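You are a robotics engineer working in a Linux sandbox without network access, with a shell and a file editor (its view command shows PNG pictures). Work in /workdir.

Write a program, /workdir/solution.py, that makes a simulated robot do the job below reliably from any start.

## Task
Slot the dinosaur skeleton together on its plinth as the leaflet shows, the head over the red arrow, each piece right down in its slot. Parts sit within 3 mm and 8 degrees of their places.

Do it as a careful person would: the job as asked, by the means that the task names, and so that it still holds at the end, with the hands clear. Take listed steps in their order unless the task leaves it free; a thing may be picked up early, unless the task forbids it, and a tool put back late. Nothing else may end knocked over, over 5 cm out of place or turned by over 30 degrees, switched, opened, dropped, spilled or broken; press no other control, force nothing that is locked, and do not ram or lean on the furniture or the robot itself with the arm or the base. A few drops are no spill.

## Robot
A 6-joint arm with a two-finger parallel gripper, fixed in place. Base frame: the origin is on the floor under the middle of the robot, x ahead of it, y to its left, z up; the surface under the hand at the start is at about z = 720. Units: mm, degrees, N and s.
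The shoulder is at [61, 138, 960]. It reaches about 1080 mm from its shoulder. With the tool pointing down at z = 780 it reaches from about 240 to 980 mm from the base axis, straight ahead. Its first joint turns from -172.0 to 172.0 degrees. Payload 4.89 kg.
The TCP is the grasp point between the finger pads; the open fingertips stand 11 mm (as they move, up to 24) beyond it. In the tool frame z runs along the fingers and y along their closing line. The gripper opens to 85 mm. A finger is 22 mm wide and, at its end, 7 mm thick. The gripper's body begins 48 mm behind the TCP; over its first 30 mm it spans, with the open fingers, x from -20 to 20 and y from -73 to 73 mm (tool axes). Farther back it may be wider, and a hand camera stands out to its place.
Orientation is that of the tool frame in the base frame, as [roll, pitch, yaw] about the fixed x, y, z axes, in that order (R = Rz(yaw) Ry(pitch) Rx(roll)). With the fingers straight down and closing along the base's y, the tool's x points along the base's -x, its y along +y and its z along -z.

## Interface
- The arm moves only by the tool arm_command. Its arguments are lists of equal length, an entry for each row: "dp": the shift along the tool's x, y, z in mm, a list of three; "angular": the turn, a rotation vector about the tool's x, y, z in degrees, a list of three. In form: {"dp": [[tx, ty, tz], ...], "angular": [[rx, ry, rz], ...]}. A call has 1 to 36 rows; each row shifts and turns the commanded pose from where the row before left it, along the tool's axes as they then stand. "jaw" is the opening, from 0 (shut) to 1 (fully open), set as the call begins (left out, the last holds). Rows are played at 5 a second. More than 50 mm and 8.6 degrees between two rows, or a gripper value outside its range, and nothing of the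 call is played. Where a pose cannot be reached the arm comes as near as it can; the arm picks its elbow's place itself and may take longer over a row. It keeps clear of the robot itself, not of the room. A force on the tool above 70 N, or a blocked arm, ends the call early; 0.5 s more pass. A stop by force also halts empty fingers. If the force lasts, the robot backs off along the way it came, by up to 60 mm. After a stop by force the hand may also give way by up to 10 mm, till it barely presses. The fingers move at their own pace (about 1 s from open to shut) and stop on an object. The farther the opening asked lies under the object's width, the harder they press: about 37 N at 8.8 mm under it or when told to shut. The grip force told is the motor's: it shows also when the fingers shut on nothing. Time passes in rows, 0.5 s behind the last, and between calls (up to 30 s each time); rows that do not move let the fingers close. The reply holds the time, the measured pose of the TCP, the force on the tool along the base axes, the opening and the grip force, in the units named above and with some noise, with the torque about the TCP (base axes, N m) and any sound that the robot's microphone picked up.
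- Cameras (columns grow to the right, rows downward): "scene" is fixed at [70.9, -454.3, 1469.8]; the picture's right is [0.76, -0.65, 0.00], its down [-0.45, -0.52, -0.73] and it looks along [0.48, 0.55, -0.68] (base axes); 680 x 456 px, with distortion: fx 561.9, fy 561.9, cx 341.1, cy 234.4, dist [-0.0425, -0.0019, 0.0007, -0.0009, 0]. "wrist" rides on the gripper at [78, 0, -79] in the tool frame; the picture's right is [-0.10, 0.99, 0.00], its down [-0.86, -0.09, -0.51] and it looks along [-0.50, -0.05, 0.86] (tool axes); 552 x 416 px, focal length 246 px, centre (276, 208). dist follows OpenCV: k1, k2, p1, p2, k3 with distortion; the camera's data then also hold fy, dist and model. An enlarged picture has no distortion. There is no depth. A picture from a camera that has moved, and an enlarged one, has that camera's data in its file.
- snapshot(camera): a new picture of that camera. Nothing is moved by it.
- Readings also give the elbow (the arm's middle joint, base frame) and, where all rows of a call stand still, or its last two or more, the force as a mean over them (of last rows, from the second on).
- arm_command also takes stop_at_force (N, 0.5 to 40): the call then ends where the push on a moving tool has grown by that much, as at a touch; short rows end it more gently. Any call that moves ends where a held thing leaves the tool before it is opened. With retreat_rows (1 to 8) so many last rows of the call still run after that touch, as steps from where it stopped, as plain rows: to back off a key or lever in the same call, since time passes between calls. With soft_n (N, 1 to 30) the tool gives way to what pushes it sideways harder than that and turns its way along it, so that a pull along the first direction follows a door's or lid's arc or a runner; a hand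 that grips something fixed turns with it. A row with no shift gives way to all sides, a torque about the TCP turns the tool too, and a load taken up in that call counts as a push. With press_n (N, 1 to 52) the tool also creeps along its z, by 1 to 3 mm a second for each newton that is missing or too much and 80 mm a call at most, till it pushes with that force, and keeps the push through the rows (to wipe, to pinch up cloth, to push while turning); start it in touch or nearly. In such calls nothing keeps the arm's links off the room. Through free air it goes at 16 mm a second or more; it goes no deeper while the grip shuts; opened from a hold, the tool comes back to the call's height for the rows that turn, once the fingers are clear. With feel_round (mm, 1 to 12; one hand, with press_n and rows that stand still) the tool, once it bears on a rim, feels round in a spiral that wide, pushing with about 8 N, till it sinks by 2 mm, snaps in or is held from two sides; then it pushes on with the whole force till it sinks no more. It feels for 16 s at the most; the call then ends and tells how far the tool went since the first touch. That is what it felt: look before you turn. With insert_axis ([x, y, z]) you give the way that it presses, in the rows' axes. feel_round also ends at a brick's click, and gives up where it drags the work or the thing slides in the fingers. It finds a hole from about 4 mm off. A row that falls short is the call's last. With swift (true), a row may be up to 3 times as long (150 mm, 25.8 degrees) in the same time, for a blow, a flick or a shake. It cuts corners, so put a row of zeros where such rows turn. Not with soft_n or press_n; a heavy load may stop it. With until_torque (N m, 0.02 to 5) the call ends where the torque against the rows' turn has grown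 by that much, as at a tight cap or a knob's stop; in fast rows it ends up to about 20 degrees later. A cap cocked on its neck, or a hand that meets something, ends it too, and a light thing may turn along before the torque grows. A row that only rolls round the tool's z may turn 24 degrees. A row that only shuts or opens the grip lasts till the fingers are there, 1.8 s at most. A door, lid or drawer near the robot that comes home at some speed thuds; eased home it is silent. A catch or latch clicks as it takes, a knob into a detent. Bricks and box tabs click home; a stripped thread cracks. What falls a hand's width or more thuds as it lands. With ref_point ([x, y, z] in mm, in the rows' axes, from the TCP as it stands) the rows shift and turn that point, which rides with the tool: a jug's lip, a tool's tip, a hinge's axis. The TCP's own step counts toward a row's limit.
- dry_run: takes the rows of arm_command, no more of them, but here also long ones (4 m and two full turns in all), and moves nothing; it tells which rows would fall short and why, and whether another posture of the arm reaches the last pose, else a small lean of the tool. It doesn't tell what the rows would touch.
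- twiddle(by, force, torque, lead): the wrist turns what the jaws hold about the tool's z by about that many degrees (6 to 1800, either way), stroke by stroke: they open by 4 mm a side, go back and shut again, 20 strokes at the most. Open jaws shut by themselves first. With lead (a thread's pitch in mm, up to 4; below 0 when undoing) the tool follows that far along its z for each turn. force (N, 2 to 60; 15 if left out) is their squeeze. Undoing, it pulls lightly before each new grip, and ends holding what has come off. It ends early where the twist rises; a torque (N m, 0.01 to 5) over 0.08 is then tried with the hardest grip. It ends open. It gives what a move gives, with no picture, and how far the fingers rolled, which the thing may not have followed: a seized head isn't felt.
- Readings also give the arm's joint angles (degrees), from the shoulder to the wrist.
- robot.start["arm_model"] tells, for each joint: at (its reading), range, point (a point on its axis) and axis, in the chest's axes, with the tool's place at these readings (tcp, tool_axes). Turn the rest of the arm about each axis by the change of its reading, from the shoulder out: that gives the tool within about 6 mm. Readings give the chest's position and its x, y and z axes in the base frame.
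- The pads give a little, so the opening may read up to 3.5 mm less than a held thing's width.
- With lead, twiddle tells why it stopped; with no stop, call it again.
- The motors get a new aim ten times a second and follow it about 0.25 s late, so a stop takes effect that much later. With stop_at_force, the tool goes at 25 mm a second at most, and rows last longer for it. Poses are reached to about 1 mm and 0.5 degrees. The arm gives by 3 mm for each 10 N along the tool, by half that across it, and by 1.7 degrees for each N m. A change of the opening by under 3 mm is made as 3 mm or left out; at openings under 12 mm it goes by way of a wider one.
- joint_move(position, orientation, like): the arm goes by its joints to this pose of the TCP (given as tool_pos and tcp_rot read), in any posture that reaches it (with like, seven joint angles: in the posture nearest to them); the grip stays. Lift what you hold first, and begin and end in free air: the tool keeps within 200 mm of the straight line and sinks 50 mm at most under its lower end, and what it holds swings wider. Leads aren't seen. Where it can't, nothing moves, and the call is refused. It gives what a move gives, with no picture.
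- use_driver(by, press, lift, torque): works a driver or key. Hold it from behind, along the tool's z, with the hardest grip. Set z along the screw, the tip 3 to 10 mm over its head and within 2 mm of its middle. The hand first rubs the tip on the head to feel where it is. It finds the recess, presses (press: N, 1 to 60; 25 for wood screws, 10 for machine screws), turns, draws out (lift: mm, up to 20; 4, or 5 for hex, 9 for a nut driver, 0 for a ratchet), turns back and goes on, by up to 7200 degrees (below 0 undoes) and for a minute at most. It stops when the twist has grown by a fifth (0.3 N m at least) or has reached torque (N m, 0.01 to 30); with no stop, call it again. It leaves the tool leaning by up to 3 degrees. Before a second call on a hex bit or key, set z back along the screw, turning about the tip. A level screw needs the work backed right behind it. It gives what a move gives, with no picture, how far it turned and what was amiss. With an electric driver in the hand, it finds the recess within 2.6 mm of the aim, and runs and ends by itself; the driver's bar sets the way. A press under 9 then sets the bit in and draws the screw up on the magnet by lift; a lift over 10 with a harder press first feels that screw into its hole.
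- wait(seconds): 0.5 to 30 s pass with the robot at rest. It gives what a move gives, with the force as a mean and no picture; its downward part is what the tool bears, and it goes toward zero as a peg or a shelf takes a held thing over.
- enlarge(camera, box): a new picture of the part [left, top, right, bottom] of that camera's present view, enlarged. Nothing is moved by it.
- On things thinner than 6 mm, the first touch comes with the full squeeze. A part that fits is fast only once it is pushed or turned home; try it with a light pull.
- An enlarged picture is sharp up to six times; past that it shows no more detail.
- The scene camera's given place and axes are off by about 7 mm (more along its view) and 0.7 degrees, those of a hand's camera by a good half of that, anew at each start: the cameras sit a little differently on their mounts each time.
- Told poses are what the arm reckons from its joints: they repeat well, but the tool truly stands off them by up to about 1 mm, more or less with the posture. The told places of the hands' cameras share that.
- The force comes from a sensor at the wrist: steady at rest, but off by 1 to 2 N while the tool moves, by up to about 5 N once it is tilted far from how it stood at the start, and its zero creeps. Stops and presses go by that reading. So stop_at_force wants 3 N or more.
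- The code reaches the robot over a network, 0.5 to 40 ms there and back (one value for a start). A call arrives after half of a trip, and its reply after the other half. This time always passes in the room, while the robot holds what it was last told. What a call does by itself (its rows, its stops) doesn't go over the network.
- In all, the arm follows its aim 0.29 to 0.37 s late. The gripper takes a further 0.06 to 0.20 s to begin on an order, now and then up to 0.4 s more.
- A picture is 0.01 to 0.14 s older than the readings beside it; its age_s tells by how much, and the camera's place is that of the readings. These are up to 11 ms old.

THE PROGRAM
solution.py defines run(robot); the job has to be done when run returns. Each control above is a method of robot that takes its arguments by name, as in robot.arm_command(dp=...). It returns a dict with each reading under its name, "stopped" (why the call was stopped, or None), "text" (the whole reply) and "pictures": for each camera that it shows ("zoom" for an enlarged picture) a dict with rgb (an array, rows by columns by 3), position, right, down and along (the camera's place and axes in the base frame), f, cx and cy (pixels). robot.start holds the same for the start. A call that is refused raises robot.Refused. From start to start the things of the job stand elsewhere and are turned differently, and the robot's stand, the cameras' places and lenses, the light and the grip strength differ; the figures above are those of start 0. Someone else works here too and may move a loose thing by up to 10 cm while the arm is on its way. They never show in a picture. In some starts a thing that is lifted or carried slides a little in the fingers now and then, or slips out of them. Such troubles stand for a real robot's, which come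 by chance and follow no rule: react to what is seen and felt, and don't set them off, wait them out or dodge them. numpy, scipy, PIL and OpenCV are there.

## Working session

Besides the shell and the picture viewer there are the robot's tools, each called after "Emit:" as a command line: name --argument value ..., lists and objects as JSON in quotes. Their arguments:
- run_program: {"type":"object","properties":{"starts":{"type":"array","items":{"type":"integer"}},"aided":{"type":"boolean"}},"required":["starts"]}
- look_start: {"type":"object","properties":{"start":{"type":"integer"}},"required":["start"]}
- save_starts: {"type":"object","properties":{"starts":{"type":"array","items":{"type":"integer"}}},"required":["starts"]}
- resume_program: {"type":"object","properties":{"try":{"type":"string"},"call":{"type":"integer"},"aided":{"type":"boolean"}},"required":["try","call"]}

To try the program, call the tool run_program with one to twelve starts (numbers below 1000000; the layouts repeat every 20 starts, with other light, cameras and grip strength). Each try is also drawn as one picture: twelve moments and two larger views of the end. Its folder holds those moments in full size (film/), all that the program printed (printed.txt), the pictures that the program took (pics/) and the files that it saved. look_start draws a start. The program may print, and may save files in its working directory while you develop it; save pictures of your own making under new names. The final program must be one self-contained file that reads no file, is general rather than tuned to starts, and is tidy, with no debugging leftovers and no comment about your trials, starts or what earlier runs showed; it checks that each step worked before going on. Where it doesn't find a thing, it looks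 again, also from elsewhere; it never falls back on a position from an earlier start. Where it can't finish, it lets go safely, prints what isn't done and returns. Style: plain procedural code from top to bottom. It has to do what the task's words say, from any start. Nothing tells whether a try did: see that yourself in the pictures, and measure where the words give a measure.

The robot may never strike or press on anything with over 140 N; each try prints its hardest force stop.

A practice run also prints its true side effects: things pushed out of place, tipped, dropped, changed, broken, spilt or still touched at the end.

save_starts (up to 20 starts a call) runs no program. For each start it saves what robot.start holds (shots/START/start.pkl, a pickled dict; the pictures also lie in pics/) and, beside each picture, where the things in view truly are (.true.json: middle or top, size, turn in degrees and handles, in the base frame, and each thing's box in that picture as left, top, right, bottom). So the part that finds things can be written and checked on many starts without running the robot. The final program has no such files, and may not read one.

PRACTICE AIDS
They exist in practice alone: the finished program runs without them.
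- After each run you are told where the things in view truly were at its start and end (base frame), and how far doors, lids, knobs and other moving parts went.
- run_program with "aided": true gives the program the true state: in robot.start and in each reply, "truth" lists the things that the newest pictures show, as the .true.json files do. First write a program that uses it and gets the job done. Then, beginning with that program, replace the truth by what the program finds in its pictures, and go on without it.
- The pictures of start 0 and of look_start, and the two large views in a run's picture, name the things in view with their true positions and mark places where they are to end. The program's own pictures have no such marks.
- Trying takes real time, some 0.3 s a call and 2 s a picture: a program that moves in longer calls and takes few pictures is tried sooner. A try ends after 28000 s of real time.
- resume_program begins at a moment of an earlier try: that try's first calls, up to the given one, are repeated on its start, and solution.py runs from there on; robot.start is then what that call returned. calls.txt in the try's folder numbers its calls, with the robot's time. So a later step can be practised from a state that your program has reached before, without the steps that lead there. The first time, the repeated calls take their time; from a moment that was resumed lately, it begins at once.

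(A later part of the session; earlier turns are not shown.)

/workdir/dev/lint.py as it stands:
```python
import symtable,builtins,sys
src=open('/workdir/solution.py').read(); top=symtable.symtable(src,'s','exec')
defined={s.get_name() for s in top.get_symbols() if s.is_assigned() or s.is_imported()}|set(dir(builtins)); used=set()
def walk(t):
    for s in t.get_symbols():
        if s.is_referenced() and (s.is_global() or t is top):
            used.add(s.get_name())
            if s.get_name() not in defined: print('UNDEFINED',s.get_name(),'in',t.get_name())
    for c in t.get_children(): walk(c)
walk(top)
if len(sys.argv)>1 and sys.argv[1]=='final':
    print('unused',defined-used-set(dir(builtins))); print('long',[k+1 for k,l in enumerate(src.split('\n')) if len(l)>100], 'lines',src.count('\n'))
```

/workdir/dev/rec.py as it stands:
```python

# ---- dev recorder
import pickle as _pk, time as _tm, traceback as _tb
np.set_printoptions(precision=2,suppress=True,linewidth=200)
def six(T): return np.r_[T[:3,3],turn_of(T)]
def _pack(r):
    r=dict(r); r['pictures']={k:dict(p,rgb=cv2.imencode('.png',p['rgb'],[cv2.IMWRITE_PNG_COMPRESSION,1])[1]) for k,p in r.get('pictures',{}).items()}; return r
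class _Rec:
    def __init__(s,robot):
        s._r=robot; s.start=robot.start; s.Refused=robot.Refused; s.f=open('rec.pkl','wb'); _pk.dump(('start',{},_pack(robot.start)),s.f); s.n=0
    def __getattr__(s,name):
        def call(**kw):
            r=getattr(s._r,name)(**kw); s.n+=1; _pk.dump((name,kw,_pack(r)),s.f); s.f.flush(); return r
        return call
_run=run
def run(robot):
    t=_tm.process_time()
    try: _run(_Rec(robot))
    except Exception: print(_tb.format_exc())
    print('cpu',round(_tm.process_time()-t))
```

```bash
cd /workdir && cat src/70_pick*
```

```text
# ---------------------------------------------------------------- planning grips and ways

def hip_of(job, leg):
    """The end of a placed leg's slot."""
    return apply(placing_of(job, leg, None), crossings(leg["kind"], 0).max() * Y)


def seat_of(job, piece):
    """Where a piece is to end, given where the parts beneath it now stand."""
    kind, along, scale = piece["kind"], piece["along"], job["scale"]
    built = {body["kind"]: body["pose"] for body in job["skeleton"]}
    floor = built["plinth"] @ shift(0, 0, (PLINTH_SIZE[2] / 2 - PLINTH_SLOT_DEPTH) * scale)
    if kind in LEGS:
        return floor @ shift(along * scale, 0, 0) @ pose(np.c_[Y, Z, X])
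    if kind == "backbone":
        hip = scale * crossings("foreleg", 0).max()
        fore, hind = apply(inverse(floor), [hip_of(job, leg) for leg in job["skeleton"][1:3]])
        along, across, _ = (fore + hind) / 2
        place = shift(0 if "backbone" in built else along, across, hip)
        return floor @ place @ turn(heading(fore - hind) * Z) @ turn(90 * X)
    foot = crossings("backbone", along).max() - crossings(kind, 0).min()
    return built["backbone"] @ shift(along * scale, foot * scale, 0) @ turn(90 * Y)


def map_surroundings(job, piece):
    """Notes points on all that stands round a piece, and the board's largest free spots."""
    ground, dark, seen = grid_points(job, 8), 0, 0
    for view in job["survey"]:
        _, saturation, value = hsv_of(view)
        pixels, clear = project(view, ground)[0], uncovered(job, view)
        dark = dark + look_up(clear * (saturation < 0.3) * (value < 0.45), pixels)
        seen = seen + look_up(clear, pixels)
    inset = (np.array(BOARD_SIZE) / 2 - abs(apply(inverse(job["work"]), ground)[..., :2])).min(2)
    racks = ((2 * dark < seen) & (inset > 22)).astype(np.uint8)
    racks = cv2.morphologyEx(racks, cv2.MORPH_OPEN, np.ones((3, 3))) > 0
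    leaflet = [(LEAFLET_FOOT + z / 2, y, z) for y in range(-340, 341, 12) for z in range(30, 270, 12)]
    room = cv2.distanceTransform(((2 * dark > seen) & (inset > 0)).astype(np.uint8), cv2.DIST_L2, 3)
    rim = (room > 0) & (room < 5) & (inset < 35)
    points = [ground[::2, ::2][racks[::2, ::2]], ground[rim] - 10 * Z, apply(job["work"], leaflet)]
    for body in without(job["skeleton"] + job["loose"], piece):
        shape = KIT[body["kind"]]
        points.append(apply(placing_of(job, body, None),
                            np.vstack([shape["edges"][::3, 0], shape["face"] + shape["half"] * Z])))
    job["obstacles"], job["spots"] = np.vstack(points), []
    for _ in range(3):
        job["spots"].append(ground.reshape(-1, 3)[room.argmax()] - 8 * Z)
        room[np.linalg.norm(ground - job["spots"][-1], axis=2) < 120] = 0


def struck(points, plates):
    """Which of the points lie in one of these plates."""
    hit = np.zeros(len(points), bool)
    for shape, placing in plates:
        near = np.flatnonzero(abs((points - placing[:3, 3]) @ placing[:3, 2]) < shape["half"])
        local = apply(inverse(placing), points[near])[:, :2]
        boxed = ((local > shape["low"]) & (local < shape["high"])).all(1)
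        hit[near[boxed]] |= inside(shape, local[boxed])
    return hit


def clashes(points, plates, floor):
    """How many of the points lie in these plates; reaching under the floor counts as many."""
    lowest = min(placing[2, 3] + (shape["sides"][0] @ placing[2, :2]).min()
                 - shape["half"] * abs(placing[2, 2]) for shape, placing in plates)
    return struck(points, plates).sum() + 200 * (lowest < floor)


def lean_of(tool):
    return np.degrees(np.arccos(np.clip(-tool[2, 2], -1, 1)))


def awkwardness(job, piece, grip, place):
    """What speaks against having the hand at this grip while the piece rests at a place."""
    tool = place @ inverse(grip["held"])
    yaw = abs(wrapped(tool_yaw(tool) - heading(job["work"][:3, 0])))
    if lean_of(tool) > STEEPEST_LEAN or yaw > 135:
        return np.inf
    lowest = corners_of(job, dict(piece, pose=place, held=False))[:, 2].min()
    floor, back = min(job["work"][2, 3] - 5, lowest - 8), tool @ shift(0, 0, -grip["approach"])
    stages = (tool, back, shift(0, 0, 40) @ back, shift(0, 0, 80) @ back)
    return yaw / 100 + sum(clashes(job["obstacles"], arm_plates(stage, grip["opening"], 2), floor)
                           for stage in stages)


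def squared(place):
    """The upright axes that are nearest to a standing piece's."""
    return turn((heading(place[:3, 2]) + 90) * Z) @ turn(90 * X)


def between_pads(tool, place):
    """A piece's pose in the tool frame once the pads have squared and centred it."""
    held = inverse(tool) @ place
    pivot = apply(inverse(held), 12 * Z) * (1, 1, 0)
    normal, up = Y * np.sign(held[1, 2]), unit(held[:3, 1] * (1, 0, 1))
    return pose(np.c_[np.cross(up, normal), up, normal], apply(held, pivot) * (1, 0, 1)) @ shift(*-pivot)


def pinches_of(kind):
    mirrored = [(-x, y, -angle, width) for x, y, angle, width in PINCHES[kind] if x]
    return PINCHES[kind] + (mirrored if kind != "backbone" else [])


def face_grips(job, piece):
    """The grips on a piece's faces; with those from its top it can be slotted in.

    Where the piece lies flatter than the tool can lean, the jaws take it askew and square it.
    """
    kind, place, scale, grips = piece["kind"], piece["pose"], job["scale"], []
    axes = squared(place) if upright(piece) else pose(place[:3, :3])
    holds = list(product(GRIPS[kind], (0, -15, 15, -30, 30), [True]))
    points = GRIPS[kind] + [(x, y) for x, y, _, width in pinches_of(kind) if width < 40]
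    holds += product(points, range(-180, 180, 20), [False])
    for (point, lean, final), way, opening in product(holds, (1, -1), (22, 13)):
        depth = ((KIT[kind]["outline"] - point) @ turn(lean * Z)[:2, 1]).max() * scale
        tips = (shift(*apply(place, np.append(point, 0) * scale)) @ axes @ turn(lean * Z)
                @ pose(np.c_[way * X, way * Z, -Y]))
        askew = max(lean_of(tips) - STEEPEST_LEAN + 1, 0)
        tips = nudged(tips, np.array([0, 0, 0, np.copysign(askew, tips[2, 1]), 0, 0]), -depth / 2 * Z)
        if depth < 60 and askew < 37:
            grips.append({"held": shift(0, 0, fingertip_reach(THICKNESS)) @ inverse(tips) @ place,
                          "final": final, "width": THICKNESS, "approach": depth + 10,
                          "opening": opening + depth * np.sin(np.radians(askew)),
                          "cost": (abs(lean) / 10 if final else 8) + 4 * (opening < 22) + askew / 5})
    return grips


def edge_grip(job, place, pinch, lean, way):
    """A pinch on a fallen piece's edges, with the pads' low corners at its lower face."""
    x, y, angle, width = np.multiply(pinch, (job["scale"], job["scale"], 1, job["scale"]))
    normal, (closing, toward) = np.copysign(1, place[2, 2]) * Z, apply(turn(angle * Z), (way * X, Y))
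    sine, cosine = np.sin(np.radians(lean)), np.cos(np.radians(lean))
    fingers = -cosine * normal - sine * toward
    tips = (x, y, 0) - np.clip(lean / 3.5, -11, 11) * cosine * toward + (11 * abs(sine) - 2.3) * normal
    tips = pose(np.c_[np.cross(closing, fingers), closing, fingers], tips)
    return {"held": shift(0, 0, fingertip_reach(width)) @ inverse(tips), "final": False,
            "width": width, "approach": 30, "opening": min(width + 11, 85), "cost": 8 + abs(x) / 20}


def edge_grips(job, piece):
    leans = (0, 20, -20, 35, -35, 48, -48, 65, -65, 85, -85)
    return [edge_grip(job, piece["pose"], *choice)
            for choice in product(pinches_of(piece["kind"]), leans, (1, -1))]


def held_pose(tool, piece, grip):
    """A loose piece's pose in the tool frame once the jaws have shut on it."""
    if grip["width"] == THICKNESS:
        return between_pads(tool, piece["pose"])
    return inverse(tool) @ piece["pose"]


def resting_places(job, piece):
    """Where a piece can be put down for a better grip, each with a cost.

    A cross piece goes on a free spot. The backbone is too long for that: it is laid across the legs.
    """
    kind, shape, places = piece["kind"], KIT[piece["kind"]], []
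    spots, axes, yaws = job["spots"], pose(job["work"][:3, :3]), range(0, 360, 45)
    if kind == "backbone":
        spots = [np.mean([apply(placing_of(job, leg, None), KIT[leg["kind"]]["high"][1] * Y)
                          for leg in job["skeleton"][1:3]], 0)]
        axes, yaws = pose(job["plinth"]["pose"][:3, :3]), (0, 180)
    for (cost, tilt, roll), yaw, spot in product(RESTING_POSTURES, yaws, spots):
        posture = axes @ turn(yaw * Z) @ turn(tilt * X) @ turn(roll * Z)
        x, y, _ = apply(posture, shape["face"].mean(0))
        foot = apply(posture, shape["edges"][:, 0])[:, 2].min()
        place = shift(*spot - job["scale"] * np.array([x, y, foot])) @ posture
        if tilt % 180 == 0:
            next_grips = [edge_grip(job, place, PINCHES[kind][0], 48, way) for way in (1, -1)]
            cost += min(15, *(awkwardness(job, piece, grip, place) for grip in next_grips))
        if tilt % 180 == 0 or kind != "backbone":
            places.append((cost, place))
    return places


def cheapest(options, extra_cost, count):
    """The cheapest few of some (cost, option) pairs once an extra cost is added to each."""
    found = []
    for cost, option in sorted(options, key=lambda entry: entry[0]):
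        if sum(other <= cost for other, _ in found) < count:
            found.append((cost + extra_cost(option), option))
    return [entry for entry in sorted(found, key=lambda entry: entry[0])[:count] if entry[0] < 150]


def grip_plans(job, piece):
    """Grips on a loose piece, the best first; each has a resting place unless it is final."""
    def cost_of(grip):
        tool = piece["pose"] @ inverse(grip["held"])
        failures = sum(gap_between(tool, other) < 10 for other in job["failed grips"])
        return 12 * failures + awkwardness(job, piece, grip, piece["pose"])

    grips = [(grip["cost"], grip) for grip in face_grips(job, piece) + edge_grips(job, piece)]
    places, plans = resting_places(job, piece), []
    for cost, grip in cheapest(grips, cost_of, 8 if upright(piece) else 60):
        ends = [(0, None)] if grip["final"] else cheapest(
            places, lambda place: awkwardness(job, piece, grip, place), 3)
        plans += [(cost + extra, dict(grip, place=place)) for extra, place in ends]
    return cheapest(plans, lambda plan: 0, 40)


def plan_grip(job, piece):
    """The best grip on a loose piece that the arm can reach, with its route; None if there is none."""
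    map_surroundings(job, piece)
    lift = max(job["work"][2, 3] + CARRYING_HEIGHT - corners_of(job, piece)[:, 2].min(), 22)
    for _c, grip in grip_plans(job, piece):
        tool = piece["pose"] @ inverse(grip["held"])
        carried = dict(piece, pose=held_pose(tool, piece, grip), width=grip["width"])
        if grip["final"]:
            end = tool_for(job, carried, HOVER)
        else:
            end = shift(0, 0, CARRYING_HEIGHT) @ grip["place"] @ inverse(carried["pose"])
        note("plan", _c, grip["final"], grip["width"], grip["opening"], "lean", lean_of(tool), lean_of(end), "yaw", tool_yaw(tool), tool_yaw(end), apply(inverse(job["work"]), end[:3, 3]))  #D
        if in_reach(job, tool, end, shift(0, 0, -HOVER) @ end):
            for route in low_routes(job, carried, shift(0, 0, lift) @ tool, end):
                if in_reach(job, tool, *route):
                    return dict(grip, tool=tool, lift=lift, route=route)
    return None


def low_routes(job, piece, start, end):
    """Routes that carry a held piece from start to end as low as the things about allow, best first."""
    board, loop = job["work"][2, 3], KIT[piece["kind"]]["outline"] * job["scale"]
    outline = apply(piece["pose"], np.insert(loop, 2, 0, 1))

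    def plates(tool, margin):
        load = [(plate(loop, THICKNESS + 2 * margin), tool @ piece["pose"] @ shift(*margin * way))
                for way in (X, -X, -Y)]
        return load + arm_plates(tool, piece["width"], margin / 2)

    apart = {margin: job["obstacles"][~struck(job["obstacles"], plates(start, margin))]
             for margin in (2, 8)}

    def crowding(tool):
        return sum(clashes(apart[margin], plates(tool, margin), board) for margin in apart)

    def at_height(tool, height):
        return shift(0, 0, board + height - apply(tool, outline)[:, 2].min()) @ tool

    def in_lane(tool, lane):
        across = apply(inverse(job["work"]) @ tool, outline)[:, 0].mean()
        return shift(*(lane - across) * job["work"][:3, 0]) @ tool

    ways = [[start, pose(start[:3, :3], end[:3, 3]), end]]
    ways += [[start, in_lane(tool, lane), in_lane(end, lane), in_lane(end, max(lane, -115)), end]
             for lane in LANES for tool in (start, pose(end[:3, :3], start[:3, 3]))]
    routes = []
    for way in ways:
        cost, poses = 0, [start]
        for first, last in zip(way, way[1:]):
            path = path_between(*(at_height(tool, CARRYING_HEIGHT) for tool in (first, last)), 9, 3)
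            rise = max(start[2, 3] - path[0][2, 3], 0) if first is start else 0
            while rise < 200 and any(crowding(shift(0, 0, rise) @ tool) for tool in path[::-1]):
                rise += 8
            corners = [at_height(tool, CARRYING_HEIGHT + rise) for tool in (first, last)]
            cost += len(path) * (1 + rise / 30) ** 2
            cost += 20 * sum(map(crowding, path_between(poses[-1], corners[0], 30)))
            poses += corners
        routes.append((-cost, [tool for before, tool in zip(poses, poses[1:] + [end])
                               if gap_between(before, tool) > 0.5 or tool is end]))
    note("route", [-c for c, _ in routes])  #D
    return [route for _, route in best_first(routes)]


# ---------------------------------------------------------------- taking and putting down

def holding(job, piece):
    return -4 < job["reading"]["opening"] - piece["width"] < (3 if piece["width"] < 7 else 6)


def withdraw(job, opening):
    """Opens the jaws and draws the fingers back the way they point."""
    set_jaws(job, opening)
    move(job, tool_pose(job) @ shift(0, 0, -45), step=8)


def still_there(job, piece):
    """Looks at a piece from just over it, and betters its pose by that view."""
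    view = look(job, "wrist", corners_of(job, piece))
    if not view:
        return False
    refine(job, [piece], piece["views"] + [view], [free(piece, [2, 1, 2, 1, 2, 0.7])], (6, 4, 2))
    seen = dict(piece)
    job["loose"] = without(job["loose"], piece)
    refine(job, [seen], [view], [free(seen, [1, 1, 1, 1, 1, 0.7])], (6, 4, 2))
    there = support(job, seen, [view], 0.5) > 0.4
    note("seen", support(job, seen, [view], 0.5), distance(piece["kind"], seen["pose"], piece["pose"]), bodies=[seen], views=[view], job=job)  #D
    job["loose"].append(piece)
    return there


def grasp(job, piece, grip):
    """Brings the fingers round a loose piece and shuts them; False if they do not hold it then."""
    back = shift(0, 0, -grip["approach"])
    if not (travel(job, grip["tool"] @ back, settle=2, jaw=grip["opening"] / 85)
            and still_there(job, piece)):
        job["failed grips"].append(grip["tool"])
        return False
    tool = pose(grip["tool"][:3, :3], (piece["pose"] @ inverse(grip["held"]))[:3, 3])
    if grip["width"] > THICKNESS:
        swing = fingertip_reach(grip["width"]) - fingertip_reach(grip["opening"])
        if move(job, tool @ shift(0, 0, swing - 3), step=3, stop_at_force=4):
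            move(job, tool @ shift(0, 0, swing + 3), step=0.7, stop_at_force=3)
    else:
        swing = 0
        move(job, tool @ back, tool, step=5, stop_at_force=6)
    touched = bool(job["reading"]["stopped"])
    note("  touch", touched, six(inverse(tool) @ tool_pose(job)), job["reading"]["force"])  #D
    if (inverse(tool) @ tool_pose(job))[2, 3] > (swing - 4.5 if swing else 4 - 0.4 * grip["approach"]):
        if touched or swing:
            move(job, tool_pose(job) @ shift(0, 0, -(swing or 1)))
        set_jaws(job, 0)
        note("grip", job["reading"]["opening"], job["reading"]["gripper_force"], job["reading"]["force"], six(inverse(tool) @ tool_pose(job)))  #D
        if job["reading"]["opening"] > grip["width"] - 4:
            return True
    job["failed grips"].append(tool)
    withdraw(job, grip["opening"])
    return False


def carry(job, piece, route):
    """Follows a route with the held piece; where that is barred, it goes over everything."""
    if holding(job, piece) and not move(job, *route, settle=2) and holding(job, piece):
        travel(job, route[-1], load=110, settle=2)


def fetch(job, piece, grip):
    """Takes a loose piece and carries it over its slot or resting place; False if it is not there."""
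    if not grasp(job, piece, grip):
        return False
    rest, tool = piece["pose"], tool_pose(job)
    piece.update(pose=held_pose(tool, piece, grip), held=True, width=grip["width"])
    move_by(job, grip["lift"] * Z, step=8 if holding(job, piece) else 2)
    note("  up", job["reading"]["opening"], job["reading"]["force"])  #D
    carry(job, piece, grip["route"])
    piece["last held at"] = tool_pose(job)[:3, 3]
    note("lift", job["reading"]["opening"], apply(inverse(job["work"]), tool_pose(job)[:3, 3]), (job["reading"]["stopped"] or "")[:60])  #D
    if holding(job, piece):
        return True
    piece.update(pose=rest, held=False)
    if job["reading"]["opening"] > grip["width"]:
        move(job, tool, step=3, stop_at_force=5)
        withdraw(job, grip["opening"])
    return False


def put_down(job, piece, place, opening):
    """Lowers the held piece onto its resting place and lets go."""
    views, pads = both_views(job, corners_of(job, piece), 20), apply(inverse(piece["pose"]), 20 * Z)
    _b = piece["pose"]  #D
    spans = np.array([3, 3, 3, 8, 2, 3] if piece["kind"] == "backbone" else [3, 3, 3, 8, 6, 10])
    align(job, piece, views, spans, pads)
    refine(job, [piece], views, [free(piece, spans / 2, pads)], (6, 4, 3, 2, 2))
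    note("inhand", [support(job, piece, [v]) for v in views], six(inverse(_b) @ piece["pose"]), bodies=[piece], views=views, job=job)  #D
    tool = place @ inverse(piece["pose"])
    if move(job, shift(0, 0, 4) @ tool, step=4, stop_at_force=4):
        move(job, shift(0, 0, -4) @ tool, step=0.6, stop_at_force=3)
    note("down", (tool_pose(job) - tool)[:3, 3], turn_of(inverse(tool) @ tool_pose(job)), job["reading"]["force"])  #D
    piece.update(pose=tool_pose(job) @ piece["pose"], held=False)
    withdraw(job, opening)


def drag_clear(job, piece):
    """Slides a fallen piece, under the fingertips, away from the things that hem it in."""
    placing, others = placing_of(job, piece, None), job["obstacles"]
    rim = apply(placing, KIT[piece["kind"]]["edges"][::5, 0])
    near = others[abs(others[:, 2] - rim[:, 2].min() - 20) < 20]

    def crowding(way):
        return sum(np.exp(-np.linalg.norm((near[:, None] - rim - share * way)[..., :2], axis=2)
                          .min(1) / 6).sum() for share in (0.5, 1))

    way = min((apply(turn(angle * Z), 30 * X) for angle in range(0, 360, 20)), key=crowding)
    spot = apply(placing, (*GRIPS[piece["kind"]][0], 0))
    tools = [shift(*spot) @ turn(20 * lean) @ pointing_down(fingertip_reach(11) * Z, yaw)
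             for lean, yaw in product((0 * X, X, -X, Y, -Y), (0, 45, -45, 90, -90))]
    tool = min(tools, key=lambda tool: sum(
        struck(others, arm_plates(shift(*step) @ tool, 11, 2)).sum() for step in (0 * Z, way, 60 * Z)))
    if travel(job, shift(0, 0, 30) @ tool, settle=2, jaw=11 / 85):
        move(job, shift(0, 0, -2) @ tool, step=2, stop_at_force=4)
        note("DRAG", way, (tool_pose(job) - tool)[:3, 3], job["reading"]["force"])  #D
        if tool_pose(job)[2, 3] < tool[2, 3] + 15:
            move_by(job, way, step=3, press_n=4)
        withdraw(job, 11)
```

```bash
cd /workdir && cat src/80_place* src/90_run*; cat dev/x3.py dev/ev.py dev/build.sh
```

```text
# ---------------------------------------------------------------- measuring the skeleton

def both_views(job, points, margin):
    cameras = ["wrist", "scene"] if job["scene usable"] else ["wrist"]
    return [view for view in (look(job, camera, points, margin) for camera in cameras) if view]


def shows(job, body, views):
    return support(job, body, views) > 0.55 or any(support(job, body, [view]) > 0.78 for view in views)


def carry_along(job, number, before):
    """Moves the later parts of the skeleton as this part has moved from the pose before."""
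    for body in job["skeleton"][number + 1:]:
        if not body["held"]:
            body["pose"] = job["skeleton"][number]["pose"] @ inverse(before) @ body["pose"]


def track_plinth(job):
    """Measures the plinth anew; False if it does not show near its place."""
    plinth, before = job["plinth"], job["plinth"]["pose"]
    views = both_views(job, corners_of(job, plinth), 20)
    align(job, plinth, views, [8, 8, 0, 0, 0, 3], count=1500)
    refine(job, [plinth], views, [free(plinth, [3, 3, 0.3, 0.01, 0.01, 2]),
                                  free(job["mounts"]["scene"], [0.4, 0.4, 0.4, 1e-3, 1e-3, 1e-3])])
    carry_along(job, 0, before)
    note("plinth", [support(job, plinth, [v]) for v in views], six(inverse(before) @ plinth["pose"])[[0, 1, 2, 5]], bodies=[plinth], views=views, job=job)  #D
    return support(job, plinth, views) > 0.5


def locate_plinth(job):
    """Follows the plinth, which stands loose, and seeks it if it has gone; False if it is not found.

    The tool ends where it stood against the plinth.
    """
    plinth, scale, scene = job["plinth"], job["scale"], job["mounts"]["scene"]["pose"]
    station, height = inverse(plinth["pose"]) @ tool_pose(job), plinth["pose"][2, 3]
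    if track_plinth(job):
        return True
    job["mounts"]["scene"]["pose"] = scene
    travel(job, job["work"] @ pointing_down((0, 0, 320), 0), load=110, settle=2)
    found = find_plinth(job, height + scale * PLINTH_SIZE[2] / 2)
    job["scale"], before = scale, plinth["pose"]
    if found:
        plinth["pose"] = shift(*found["pose"][:2, 3], height) @ turn(heading(found["pose"][:3, 0]) * Z)
        carry_along(job, 0, before)
    travel(job, plinth["pose"] @ station, load=110, settle=2)
    return track_plinth(job)


def overhangs(piece):
    """Whether a piece's place is beyond the legs, so that a push on it rocks the backbone."""
    return abs(piece["along"]) > LEG_PLACE


def hip_at(job, end):
    """The backbone's joint with a leg, in the backbone's axes; end is positive toward the head."""
    return np.sign(end) * LEG_PLACE * job["scale"] * X


def follow_backbone(job, end, rock=4):
    """Refits the backbone, which may have rocked by so many degrees on the leg at one end."""
    backbone = job["skeleton"][3]
    before, hip = backbone["pose"], hip_at(job, end)
    views = both_views(job, corners_of(job, backbone), 10 + 2 * rock)
    align(job, backbone, views, rock * np.array([0.6, 0.2, 0, 0, 0.2, 1]), hip, count=200 * rock)
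    refine(job, [backbone], views, [free(backbone, [2, 0.7, 0.2, 0.5, 0.5, 2], hip)], (4, 2, 2))
    carry_along(job, 3, before)
    note("    bb", off_seat(job, backbone, hip), off_seat(job, backbone, -hip), [support(job, backbone, [v]) for v in views], bodies=[backbone], views=views, job=job)  #D
    return views


def measure_joint(job, piece, doubt):
    """Measures how the piece sits in the fingers, and the parts beneath that it slots into.

    It may have slid by doubt times the usual. False if one of them does not show.
    """
    bearers = job["skeleton"][1:3] if piece["kind"] == "backbone" else job["skeleton"][3:4]
    bodies, corners = [piece] + bearers, corners_of(job, piece)
    views = both_views(job, np.vstack([corners, corners - 35 * Z]), 20)
    pads, before = apply(inverse(piece["pose"]), 15 * Z), [body["pose"] for body in bodies]
    align(job, piece, views[-1:], doubt * np.array([5, 5, 0, 0, 0, 8]), pads, 3000 * doubt)
    freedoms = [free(piece, [3, 3, 0.3, 0.3, 0.15, 3], pads)]
    freedoms += [free(body, [0.5, 0.2, 0.3, 0.8, 0.15, 0.15]) for body in bearers]
    refine(job, bodies, views, freedoms, (6, 4, 3, 2, 2))
    for b, b0 in zip(bodies, before): note("joint", b["kind"], [support(job, b, [v]) for v in views], six(inverse(b0) @ b["pose"]))  #D
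    note(None, bodies=bodies, views=views, job=job)  #D
    if all(shows(job, body, views) for body in bodies):
        return True
    for body, place in zip(bodies, before):
        body["pose"] = place
    return False


def joint_of(job, piece):
    """The point, in a piece's axes, that comes to bear on its seat."""
    if piece["kind"] in (*LEGS, "backbone"):
        return np.zeros(3)
    return crossings(piece["kind"], 0).min() * job["scale"] * Y


def off_seat(job, piece, point=None):
    """How far a piece's joint stands from its seat: sideways, up the slot and out of its plane."""
    point = joint_of(job, piece) if point is None else point
    place = tool_pose(job) @ piece["pose"] if piece["held"] else piece["pose"]
    return apply(inverse(seat_of(job, piece)) @ place, point) - point


# ---------------------------------------------------------------- slotting a piece in

def tool_for(job, piece, height):
    """The tool pose that holds a piece so far over its seat; a symmetric one may face either way."""
    place = seat_of(job, piece) @ shift(0, height, 0)
    turns = (0,) if piece["kind"] == "backbone" else (0, 180)
    ahead = heading(job["work"][:3, 0])
    return min((place @ turn(angle * Y) @ inverse(piece["pose"]) for angle in turns),
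               key=lambda tool: abs(wrapped(tool_yaw(tool) - ahead)))


def load_on(job, piece):
    """The force on the held piece, in the axes of its seat."""
    return (job["reading"]["force"] - job["idle force"]) @ seat_of(job, piece)[:3, :3]


def _state(job, piece, what):  #D
    note("  " + what, off_seat(job, piece), load_on(job, piece), np.degrees(seat_of(job, piece)[2, 2]), (job["reading"]["stopped"] or "")[:50])  #D
def enter_plinth(job, piece):
    """Gets a leg's feet into their slot, which has no lead-in; False if they stay on its rim.

    The leg leans, so that the low edge of its feet dips into the slot. Under a light push it slides
    up to the slot's wall and is then righted.
    """
    rim = PLINTH_SLOT_DEPTH * job["scale"]
    mouth = tool_for(job, piece, rim + 1.5) @ piece["pose"]
    rows = [(-1.8, 10)] * 5 + [(offset, 10) for offset in np.linspace(-1.2, 4, 9)]
    rows += zip(np.linspace(4, 0.5, 11), np.linspace(10, 0, 11))
    poses = [mouth @ shift(0, 0, offset) @ turn(lean * X) @ inverse(piece["pose"])
             for offset, lean in rows]
    move(job, poses[0], step=5)
    move(job, *poses[1:], settle=3, press_n=4.5)
    _state(job, piece, "enter")  #D
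    return off_seat(job, piece)[1] < rim - 1.5


def enter_joint(job, piece):
    """Lowers the held piece halfway into its joint; False if it meets the rim instead."""
    move(job, tool_for(job, piece, JOINT_DEPTH + 3), step=5)
    move(job, tool_for(job, piece, 13), step=1.5, stop_at_force=12)
    _state(job, piece, "enter")  #D
    return off_seat(job, piece)[1] < 18


def stroke(job, piece, depth):
    """Moves the held piece so far down its slot, giving way to side loads.

    Where the push rocks the backbone, the hand leans and shifts with it, or the piece would jam.
    """
    tool, seat = tool_pose(job), seat_of(job, piece)
    joint, across = apply(tool @ piece["pose"], joint_of(job, piece)), seat[:3, 0]
    aside, lean = np.clip(0.2 * load_on(job, piece), -0.8, 0.8), 0
    if overhangs(piece):
        swing = off_seat(job, job["skeleton"][3], piece["along"] * X)[2]
        aside += np.clip([0.5 * swing, 0, -0.7 * off_seat(job, piece)[2]], -1.5, 1.5)
        lean = across @ turn_of(tool_for(job, piece, 0) @ inverse(tool))
    step = seat[:3, :3] @ (aside[0], -depth, aside[2])
    move(job, shift(*(joint + step)) @ turn(lean * across) @ shift(*-joint) @ tool)


def push_home(job, piece):
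    """Pushes the held piece down its tight slot in short strokes, until it bears on its seat."""
    longest, deepest, hardest = (2.2, -0.3, 17) if overhangs(piece) else (2.5, -1.2, 25)
    last_gap = last_push = np.inf
    for _ in range(40):
        push = load_on(job, piece)[1]
        if push * (abs(piece["along"]) - LEG_PLACE) > ROCKING_TORQUE:
            follow_backbone(job, piece["along"])
        _state(job, piece, "push")  #D
        gap = off_seat(job, piece)[1]
        bears = gap < 1.3 and last_gap - gap < 0.4 and (push > last_push + 1 or overhangs(piece))
        if bears or gap < deepest or push > hardest or not holding(job, piece):
            return
        stroke(job, piece, np.clip(gap, 1.2, longest))
        last_gap, last_push = gap, push


def ease_off(job, piece):
    """Takes the push off a seated piece, and leads a rocked backbone back down to its other leg."""
    if not overhangs(piece):
        move_by(job, ARM_GIVE * max(load_on(job, piece)[1] - 4, 0) * Z)
        return
    backbone, relief = job["skeleton"][3], shift(0, 0, ARM_GIVE * (load_on(job, piece)[1] - 1))
    before, seat = backbone["pose"], seat_of(job, backbone)
    rock = np.clip(0.7 * turn_of(inverse(seat) @ before)[2], -5.5, 5.5)
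    backbone["pose"] = nudged(seat, np.array([0, 0, 0, 0, 0, rock]), hip_at(job, piece["along"]))
    carry_along(job, 3, before)
    move(job, relief @ backbone["pose"] @ inverse(before) @ tool_pose(job), step=1.5)
    _state(job, piece, "ease")  #D


def free_opening(piece):
    """How far the jaws can open round a piece that stands among its neighbours."""
    return 10 if piece["kind"].endswith("rib") else 13


def let_go(job, piece):
    """Leaves a piece in its slot and draws the fingers off it."""
    piece.update(pose=tool_pose(job) @ piece["pose"], held=False)
    set_jaws(job, free_opening(piece))
    move_by(job, 45 * piece["pose"][:3, 1], step=8, settle=0)


def slot_in(job, piece):
    """Pushes the piece that is held over its slot home and lets go; False if it does not go in."""
    enter = enter_plinth if piece["kind"] in LEGS else enter_joint
    for attempt in range(1, 5):
        if not (holding(job, piece) and locate_plinth(job)):
            break
        job["idle force"] = np.array(job["reading"]["force"])
        if measure_joint(job, piece, attempt) and enter(job, piece):
            push_home(job, piece)
            ease_off(job, piece)
            let_go(job, piece)
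            return True
        move(job, tool_for(job, piece, HOVER), step=5, settle=2)
    return False


# ---------------------------------------------------------------- checking and pressing home

def grip_from_above(job, piece, point):
    """The tool pose with the fingertips on the faces of a placed piece, at a point in its axes."""
    ahead = heading(job["work"][:3, 0])
    yaw = ahead + wrapped(2 * (heading(piece["pose"][:3, 2]) + 90 - ahead)) / 2
    return pointing_down(apply(piece["pose"], point) + fingertip_reach(THICKNESS) * Z, yaw)


def close_on(job, piece, grip, opening):
    """Goes down to a grip on a placed piece and shuts the jaws; False if they do not hold it then."""
    travel(job, grip @ shift(0, 0, -40), settle=2, jaw=opening / 85)
    job["idle force"], piece["width"] = np.array(job["reading"]["force"]), THICKNESS
    if move(job, grip, step=3, stop_at_force=5):
        set_jaws(job, 0)
    note("  regrip", job["reading"]["opening"], job["reading"]["force"])  #D
    if holding(job, piece):
        return True
    set_jaws(job, opening)
    move(job, grip @ shift(0, 0, -45), step=8, settle=2)
    return False


def hover_over(job, along):
    """Brings the hand camera over a place along the skeleton."""
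    x, y, _ = apply(job["plinth"]["pose"], along * job["scale"] * X)
    ahead = heading(job["work"][:3, 0])
    travel(job, pointing_down((x, y, clear_height(job)), ahead), settle=2)


def reseat_backbone(job, end, views):
    """Grips the backbone's top edge over one leg, guides it into that leg and pushes it down."""
    backbone, leg, scale = job["skeleton"][3], job["skeleton"][1 if end > 0 else 2], job["scale"]
    place, seat, hip = backbone["pose"], seat_of(job, backbone), hip_at(job, end)
    align(job, leg, views, [0, 0, 0, 6, 0, 0], count=100)
    refine(job, [leg], views, [free(leg, [0.1, 0.1, 0.2, 3, 0.2, 0.05])])
    astray = (hip_of(job, leg) - apply(place, hip - 11 * scale * Y)) * (1, 1, 0)
    aside, gap, _ = off_seat(job, backbone, hip)
    note("  leg", off_seat(job, leg, 92 * Y), astray, [support(job, leg, [v]) for v in views], bodies=[leg], views=views, job=job)  #D
    grip = grip_from_above(job, backbone, hip + 16 * scale * Y)
    if close_on(job, backbone, grip, 26):
        if gap > 9:
            move(job, shift(0, 0, 2) @ grip, shift(*(astray + 2 * Z)) @ grip, step=1.5)
            move(job, shift(*(astray + (7 - gap) * Z)) @ grip, step=1.2, stop_at_force=8)
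        home = seat @ shift(-np.clip(aside / 2, -0.8, 0.8), 0, 0) @ inverse(place) @ grip
        note("  entered", (tool_pose(job) - home)[:3, 3], job["reading"]["force"], (job["reading"]["stopped"] or "")[:50])  #D
        move(job, shift(0, 0, -5.5) @ home, step=1.2, stop_at_force=18)
        note("  reseat", (tool_pose(job) - home)[:3, 3], job["reading"]["force"], (job["reading"]["stopped"] or "")[:50])  #D
        ease_off(job, backbone)
        move_by(job, (home - tool_pose(job))[:3, 3] * (1, 1, 0))
        note("  centred", (tool_pose(job) - home)[:3, 3], job["reading"]["force"])  #D
        set_jaws(job, 20)


def settle_backbone(job, end):
    """Sees that the backbone is right down in both legs, with these upright; False if it is not."""
    backbone = job["skeleton"][3]
    for allowed in (1.2, 1.2, 1.4, 1.6, 2.0, 2.5):
        hover_over(job, -30 * np.sign(end))
        locate_plinth(job)
        views = follow_backbone(job, end, 10)
        offsets = {end: off_seat(job, backbone, hip_at(job, end)) for end in (1, -1)}
        higher = max(offsets, key=lambda end: offsets[end][1])
        note("BACK", *offsets.values())  #D
        if abs(offsets[higher][0]) < allowed and offsets[higher][1] < allowed:
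            return True
        reseat_backbone(job, higher, views)
    return False


def measure_placed(job, piece):
    """Measures a placed piece against the part that it slots into; False if it does not show."""
    hover_over(job, piece["along"] + 60 * np.sign(piece["along"]))
    bearer, joint = job["skeleton"][0 if piece["kind"] in LEGS else 3], joint_of(job, piece)
    piece["pose"] = seat_of(job, piece) @ shift(0, max(off_seat(job, piece)[1], 0), 0)
    views = [dict(view, mount=dict(view["mount"]))
             for view in both_views(job, corners_of(job, piece), 40)]
    cameras = [free(view["mount"], [0.7, 0.7, 0.4, 1e-3, 1e-3, 1e-3]) for view in views]
    refine(job, [bearer], views, cameras, (4, 2))
    align(job, piece, views, [0, 5, 0.5, 5, 2, 2], joint, count=1500)
    refine(job, [bearer, piece], views, [free(piece, [0.2, 2, 0.3, 2, 1.5, 1.5], joint), *cameras])
    note("CHECK", piece["kind"], off_seat(job, piece), turn_of(inverse(seat_of(job, piece)) @ piece["pose"]), [support(job, piece, [v]) for v in views], bodies=[piece, bearer], views=views, job=job)  #D
    return shows(job, piece, views)


def settle_piece(job, piece):
    """Sees that a placed piece is right down, and pushes again if not; False if it is not then."""
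    kind, along = piece["kind"], piece["along"]
    if kind == "backbone":
        return settle_backbone(job, 1)
    for allowed in (1.8, 2.0, 2.3, 2.6):
        if overhangs(piece) and not settle_backbone(job, along):
            return False
        if not (measure_placed(job, piece) or locate_plinth(job) and measure_placed(job, piece)):
            return False
        if off_seat(job, piece)[1] < allowed:
            return True
        grip = grip_from_above(job, piece, np.append(GRIPS[kind][0], 0) * job["scale"])
        if close_on(job, piece, grip, free_opening(piece)):
            piece.update(pose=between_pads(tool_pose(job), piece["pose"]), held=True)
            push_home(job, piece)
            ease_off(job, piece)
            let_go(job, piece)
    return False


# ---------------------------------------------------------------- the job

def engaged(job, piece):
    """Whether a piece that was found loose stands in its own slot."""
    aside, gap, astray = off_seat(job, piece)
    near = distance(piece["kind"], piece["pose"], seat_of(job, piece)) < gap + 12
    return near and gap < 20 and np.hypot(aside, astray) < 4


def handle(job, piece):
    """Slots a loose piece in, or else puts it where it can be taken better; True if it is in."""
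    grip = plan_grip(job, piece)
    low = corners_of(job, piece)[:, 2].min() < job["work"][2, 3] + 30
    if low and not upright(piece) and (not grip or len(job["failed grips"]) > 1):
        job["failed grips"] = []
        drag_clear(job, piece)
        return False
    if not (grip and fetch(job, piece, grip)):
        return False
    if not grip["final"]:
        put_down(job, piece, grip["place"], grip["opening"])
        return False
    if slot_in(job, piece):
        return True
    if holding(job, piece):
        place = parking_place(job, piece)
        over = shift(0, 0, CARRYING_HEIGHT) @ place @ inverse(piece["pose"])
        carry(job, piece, low_routes(job, piece, tool_pose(job), over)[0])
        put_down(job, piece, place, 22)
    else:
        piece.update(pose=tool_pose(job) @ piece["pose"], held=False)
    if len(job["skeleton"]) > 3:
        settle_backbone(job, 1)
    return False


def parking_place(job, piece):
    """A free place on the board for a piece that is held upright over the skeleton."""
    spot = apply(job["work"], -125 * X) if piece["kind"] == "backbone" else job["spots"][0]
    foot = KIT[piece["kind"]]["low"][1] * job["scale"]
    return shift(*spot - foot * Z) @ squared(tool_pose(job) @ piece["pose"])


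def add_piece(job, kind, along):
    """Finds a piece of this kind and slots it in at its place; False if that cannot be done."""
    piece, job["failed grips"] = None, []
    for _ in range(20):
        lost_at = piece and piece.get("last held at", piece["pose"][:3, 3])
        if not (piece and inspect(job, piece)):
            piece = find_piece(job, kind, along, lost_at)
        if not piece:
            return False
        in_its_slot = engaged(job, piece)
        if in_its_slot or handle(job, piece):
            job["loose"] = without(job["loose"], piece)
            job["skeleton"].append(piece)
            seen_home = in_its_slot and kind != "backbone" and off_seat(job, piece)[1] < 1.5
            if settle_piece(job, piece) or seen_home:
                note("DONE")  #D
                return True
            job["skeleton"].pop()
    return False


def set_up(job):
    """Finds the plinth, calibrates the cameras on it and finds the pieces; False if that fails."""
    for _ in range(3):
        job.update(scale=1.0, mounts={"wrist": {"pose": pose()}, "scene": {"pose": pose()}})
        job["plinth"] = find_plinth(job, PLINTH_TOP_GUESS)
        if job["plinth"] and calibrate_hand_camera(job):
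            job.update(work=work_frame(job), skeleton=[job["plinth"]])
            take_stock(job)
            note("scale", 1000 * job["scale"], "permille", job["scene usable"], six(job["plinth"]["pose"]))  #D
            return True
        move(job, pointing_down((450, 0, PLINTH_TOP_GUESS + 340), 0))
    return False


def leave(job):
    """Sets down whatever is still in the fingers, and lifts the hand clear."""
    if job["reading"]["gripper_force"] > 10 and job["reading"]["opening"] > 2:
        move_by(job, (job["work"][2, 3] + 25 - tool_pose(job)[2, 3]) * Z, step=4, stop_at_force=4)
        withdraw(job, min(job["reading"]["opening"] + 12, 85))
    move_by(job, (clear_height(job) + 60 - tool_pose(job)[2, 3]) * Z)


def run(robot):
    job = {"robot": robot, "reading": robot.start, "skeleton": [], "loose": [],
           "random": np.random.default_rng(0)}
    globals()["JOB"] = job  #D
    job["hand camera"] = inverse(tool_pose(job)) @ told_pose(robot.start["pictures"]["wrist"])
    steps = list(STEPS)
    try:
        if set_up(job):
            while steps and add_piece(job, *steps[0]):
                steps.pop(0)
        else:
            print("The plinth could not be found and measured.")
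    except robot.Refused as refusal:
        print("The robot refused a call:", refusal)
    if job["skeleton"]:
        leave(job)
    if steps:
        print("Not slotted in:", ", ".join(kind for kind, _ in steps))

# ---- dev: inject drops while carrying
_carry=carry; _DROP={'rng':None,'n':{}}
DROP_P=0.6
def carry(job,piece,route):
    if _DROP['rng'] is None: _DROP['rng']=np.random.default_rng(int(abs(job['work'][:3,3].sum())*1000)+SEED)
    rng=_DROP['rng']; key=len(job['skeleton'])
    if holding(job,piece) and key not in _DROP['n']:
        _DROP['n'][key]=1
        if rng.random()<DROP_P:
            poses=[tool_pose(job)]
            for t in route: poses+=path_between(poses[-1],t,40)
            k=0 if rng.random()<0.4 else rng.integers(1,len(poses)+1)
            part=poses[:k+1]
            for first in range(0,len(part)-1,36): job['reading']=job['robot'].arm_command(**rows_of(part[first:first+37]))
            note('DROP',piece['kind'],k,len(poses),apply(inverse(job['work']),corners_of(job,piece)).min(0))
            move(job,shift(*rng.normal(0,1.2,3))@tool_pose(job)@turn(rng.normal(0,2,3)),jaw=min(1,(piece['width']+14)/85),settle=2); move_by(job,-60*tool_pose(job)[:3,2]); set_jaws(job,0)
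            return
    _carry(job,piece,route)
SEED=0
# merged timeline: key notes and true movements of the plinth, board and leaflet
exec(open('/workdir/dev/lib.py').read())
import re
d=sys.argv[1]; lo=int(sys.argv[2]) if len(sys.argv)>2 else 0; hi=int(sys.argv[3]) if len(sys.argv)>3 else 10**6
pat=sys.argv[4] if len(sys.argv)>4 else 'DROP|inspect|plan|grip |lift|SHORT|down|CHECK|touch|inhand'
rec=load_rec(d); out=[]; last={}
for n,(name,kw,r) in enumerate(rec):
    t=r.get('truth') or []; t=t['things'] if isinstance(t,dict) else t
    for o in t:
        if any(k in o['name'] for k in('plinth','work board','leaflet')):
            c=np.array(o['centre']); k=o['name'].split()[-1]
            if k=='board' and c[2]<650: continue
            if k in last and np.linalg.norm(c-last[k])>3: out.append((n-.5,f"{n} ** {k} moved {c-last[k]} {name} {r.get('tool_pos')} {r.get('tcp_rot')}")); last[k]=c
            last.setdefault(k,c)
prev=None
for l in open(f'/workdir/runs/{d}/notes.txt'):
    if re.search(pat,l):
        l=re.sub(r'(\d\d)\.\d\d',r'\1',l.rstrip())[:150]
        if ' plan ' in l and prev and ' plan ' in prev: out.pop(); l+=' +'
        out.append((int(l.split()[0]),l)); prev=l
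for n,l in sorted(out,key=lambda e:e[0]):
    if lo<=n<=hi: print(l)
#!/bin/bash
cd /workdir
if [ "$1" = final ]; then cat src/*.py | grep -v '#D$' > solution.py
else cat src/*.py dev/note.py "$@" dev/rec.py > solution.py; fi
python3 -m py_compile solution.py
python3 dev/lint.py "$1"
```

```bash
cd /workdir && python3 dev/ev.py 038_start8 1100 1330 'DROP|inspect|plan|grip |lift|SHORT|down|CHECK|touch|inhand|plinth|DRAG|route|  up|BACK|stock' | cut -c1-190
```

```text
1118 stock 2 [ho68]
1126 inspect frill 0.68 0.87 [3.82 -112 111 95 3.88 -3.33]
1126 plan 0.00 True 5.97 22 lean 0.00 3.96 yaw -4.04 -4.41 [-0.71 -113 204]
1127 route [59 612 630 453 453]
1131   touch False [-0.30 -0.09 0.11 -0.20 -0.20 0.16] [0.50 0.80 -0.20]
1132 grip 6.10 32 [0.70 3.30 -0.30] [-0.41 1.12 0.01 -0.50 -0.20 0.16]
1133 ** plinth moved [ 0. -6.  0.] arm_command [687.0, -130.9, 920.4] [179.8, 0.1, 175.8]
1133   up 6.10 [0.00 1.60 -3.70]
1134 ** plinth moved [-4. -2.  0.] arm_command [678.1, -127.8, 924.2] [-179.7, 3.6, 175.7]
1134 lift 6.10 [-1.24 -113 204]
1136 plinth [0.71 0.95] [7.85 -3.55 0.15 -1.58]
1139 ** plinth moved [-2. -4.  0.] arm_command [672.0, -134.6, 923.2] [179.7, 4.6, 173.9]
1141 plinth [0.77 0.95] [5.10 -1.72 0.04 -0.89]
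1144 ** plinth moved [-3. -6.  0.] arm_command [668.4, -139.7, 923.5] [179.6, 4.1, 172.9]
1146 plinth [0.78 0.95] [5.67 -2.11 -0.02 -0.81]
1149 ** plinth moved [-3. -5.  0.] arm_command [663.4, -144.3, 924.4] [179.8, 3.8, 172.4]
1151 plinth [0.79 0.94] [5.33 -2.46 0.11 -0.88]
1154 ** plinth moved [-2. -4.  0.] arm_command [658.5, -149.9, 923.3] [179.6, 4.2, 171.4]
1154 route [1607 400 400 337 337]
1155 ** plinth moved [  5. 356.   0.] arm_command [790.0, 293.9, 819.6] [-179.3, 5.2, 171.6]
1155 ** board moved [-121.  194.    0.] arm_command [790.0, 293.9, 819.6] [-179.3, 5.2, 171.6]
1157 inhand [0.32 0.58] [8.45 2.91 2.53 -2.88 -0.22 6.18]
1158 down [5.95 0.77 33] [3.77 -6.55 -0.45] [5.70 -2.70 -1.50]
1163 plinth [0.22 0.14] [2.59 -0.56 -0.03 -0.41]
1170 plinth [0.16 0.47] [7.07 1.00 0.00 -0.31]
1172 BACK [7.80 -0.89 0.23] [11 32 -7.15]
1175   regrip 0.00 [-0.20 -0.30 -0.30]
1180 plinth [0.01 0.48] [-6.51 0.14 -0.06 -0.02]
1187 plinth [0.05 0.56] [0.36 -0.40 -0.09 -0.37]
1189 BACK [14 -3.85 0.62] [28 60 -6.92]
1192   regrip 0.00 [0.00 0.00 -0.20]
1197 plinth [0.25 0.45] [0.46 -2.02 0.05 0.32]
1204 plinth [0.26 0.49] [0.94 -2.36 0.06 -0.05]
1206 BACK [16 -7.15 0.81] [33 62 -7.64]
1209   regrip 0.00 [0.30 0.20 -0.10]
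1214 plinth [0.42 0.54] [1.19 0.08 0.01 0.02]
1221 plinth [0.39 0.53] [1.54 -1.87 -0.13 0.12]
1223 BACK [16 -6.72 0.70] [33 64 -7.18]
1226   regrip 0.00 [-0.10 -0.80 -0.30]
1231 plinth [0.46 0.54] [0.15 -0.41 -0.02 -0.01]
1233 BACK [21 -8.24 0.90] [36 58 -8.50]
1236   regrip 0.00 [0.20 -0.30 -0.20]
1241 plinth [0.41 0.55] [0.33 0.28 -0.10 -0.03]
1248 plinth [0.42 0.55] [0.26 -2.16 0.06 0.03]
1250 BACK [26 -9.84 1.23] [42 59 -7.83]
1253   regrip 0.00 [-0.20 0.00 -0.10]
1259 inspect frill 0.68 0.31 [51 314 88 67 73 -97]
1262 plinth [0.28 0.51] [-0.16 -0.11 0.07 -0.13]
1269 plinth [0.29 0.52] [0.33 -1.92 -0.06 0.04]
1291 stock 2 [ho69]
1295 inspect frill 0.68 0.29 [-117 -235 138 -28 142 -106]
1300 SHORT [out of reach, approached as far as the arm can: row 3 (row 3: joint 3 at its end (1 is at the shoulder); short by 14.0 mm and 0.0 degrees)
1301 SHORT [out of reach, approached as far as the arm can: row 1 (row 1: joint 3 at its end (1 is at the shoulder); short by 12.0 mm and 0.0 degrees)
1304 inspect frill 0.81 0.87 [183 233 -6.38 0.07 0.68 37]
1304 plan 21 False 80 85 lean 47 42 yaw 123 85 [-9.72 -164 79]
1305 route [3482 3436 3412 99 466]
1308 ** plinth moved [-1. -3.  0.] arm_command [848.5, 283.2, 922.4] [-179.7, -33.8, -94.8]
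1308 SHORT [out of reach, approached as far as the arm can: row 14 (row 14: joint 3 at its end (1 is at the shoulder); short by 3.0 mm and 5.0 degrees
1309 SHORT [out of reach, approached as far as the arm can: row 2 (row 2: joint 3 at its end (1 is at the shoulder); short by 4.0 mm and 6.0 degrees)]
1311 SHORT [out of reach, approached as far as the arm can: row 4 (row 4: joint 3 at its end (1 is at the shoulder); short by 3.0 mm and 3.0 degrees)]
1316 SHORT [out of reach, approached as far as the arm can: row 8 (row 8: joint 3 at its end (1 is at the shoulder); short by 39.0 mm and 0.0 degrees)
1317 SHORT [out of reach, approached as far as the arm can: row 1 (row 1: joint 3 at its end (1 is at the shoulder); short by 8.0 mm and 0.0 degrees)]
1318 inspect frill 0.81 0.89 [183 233 -6.32 -0.13 0.47 37]
1318 plan 22 False 80 85 lean 34 55 yaw -56 -4.16 [-57 161 76]
1319 route [783 94 418 1783 2208]
1321 ** plinth moved [ 0. -4.  0.] arm_command [852.9, 259.7, 752.0] [-179.5, 35.0, 123.6]
1323   touch True [-0.60 1.50 -25 0.02 -0.13 0.29] [1.20 1.20 -0.90]
```

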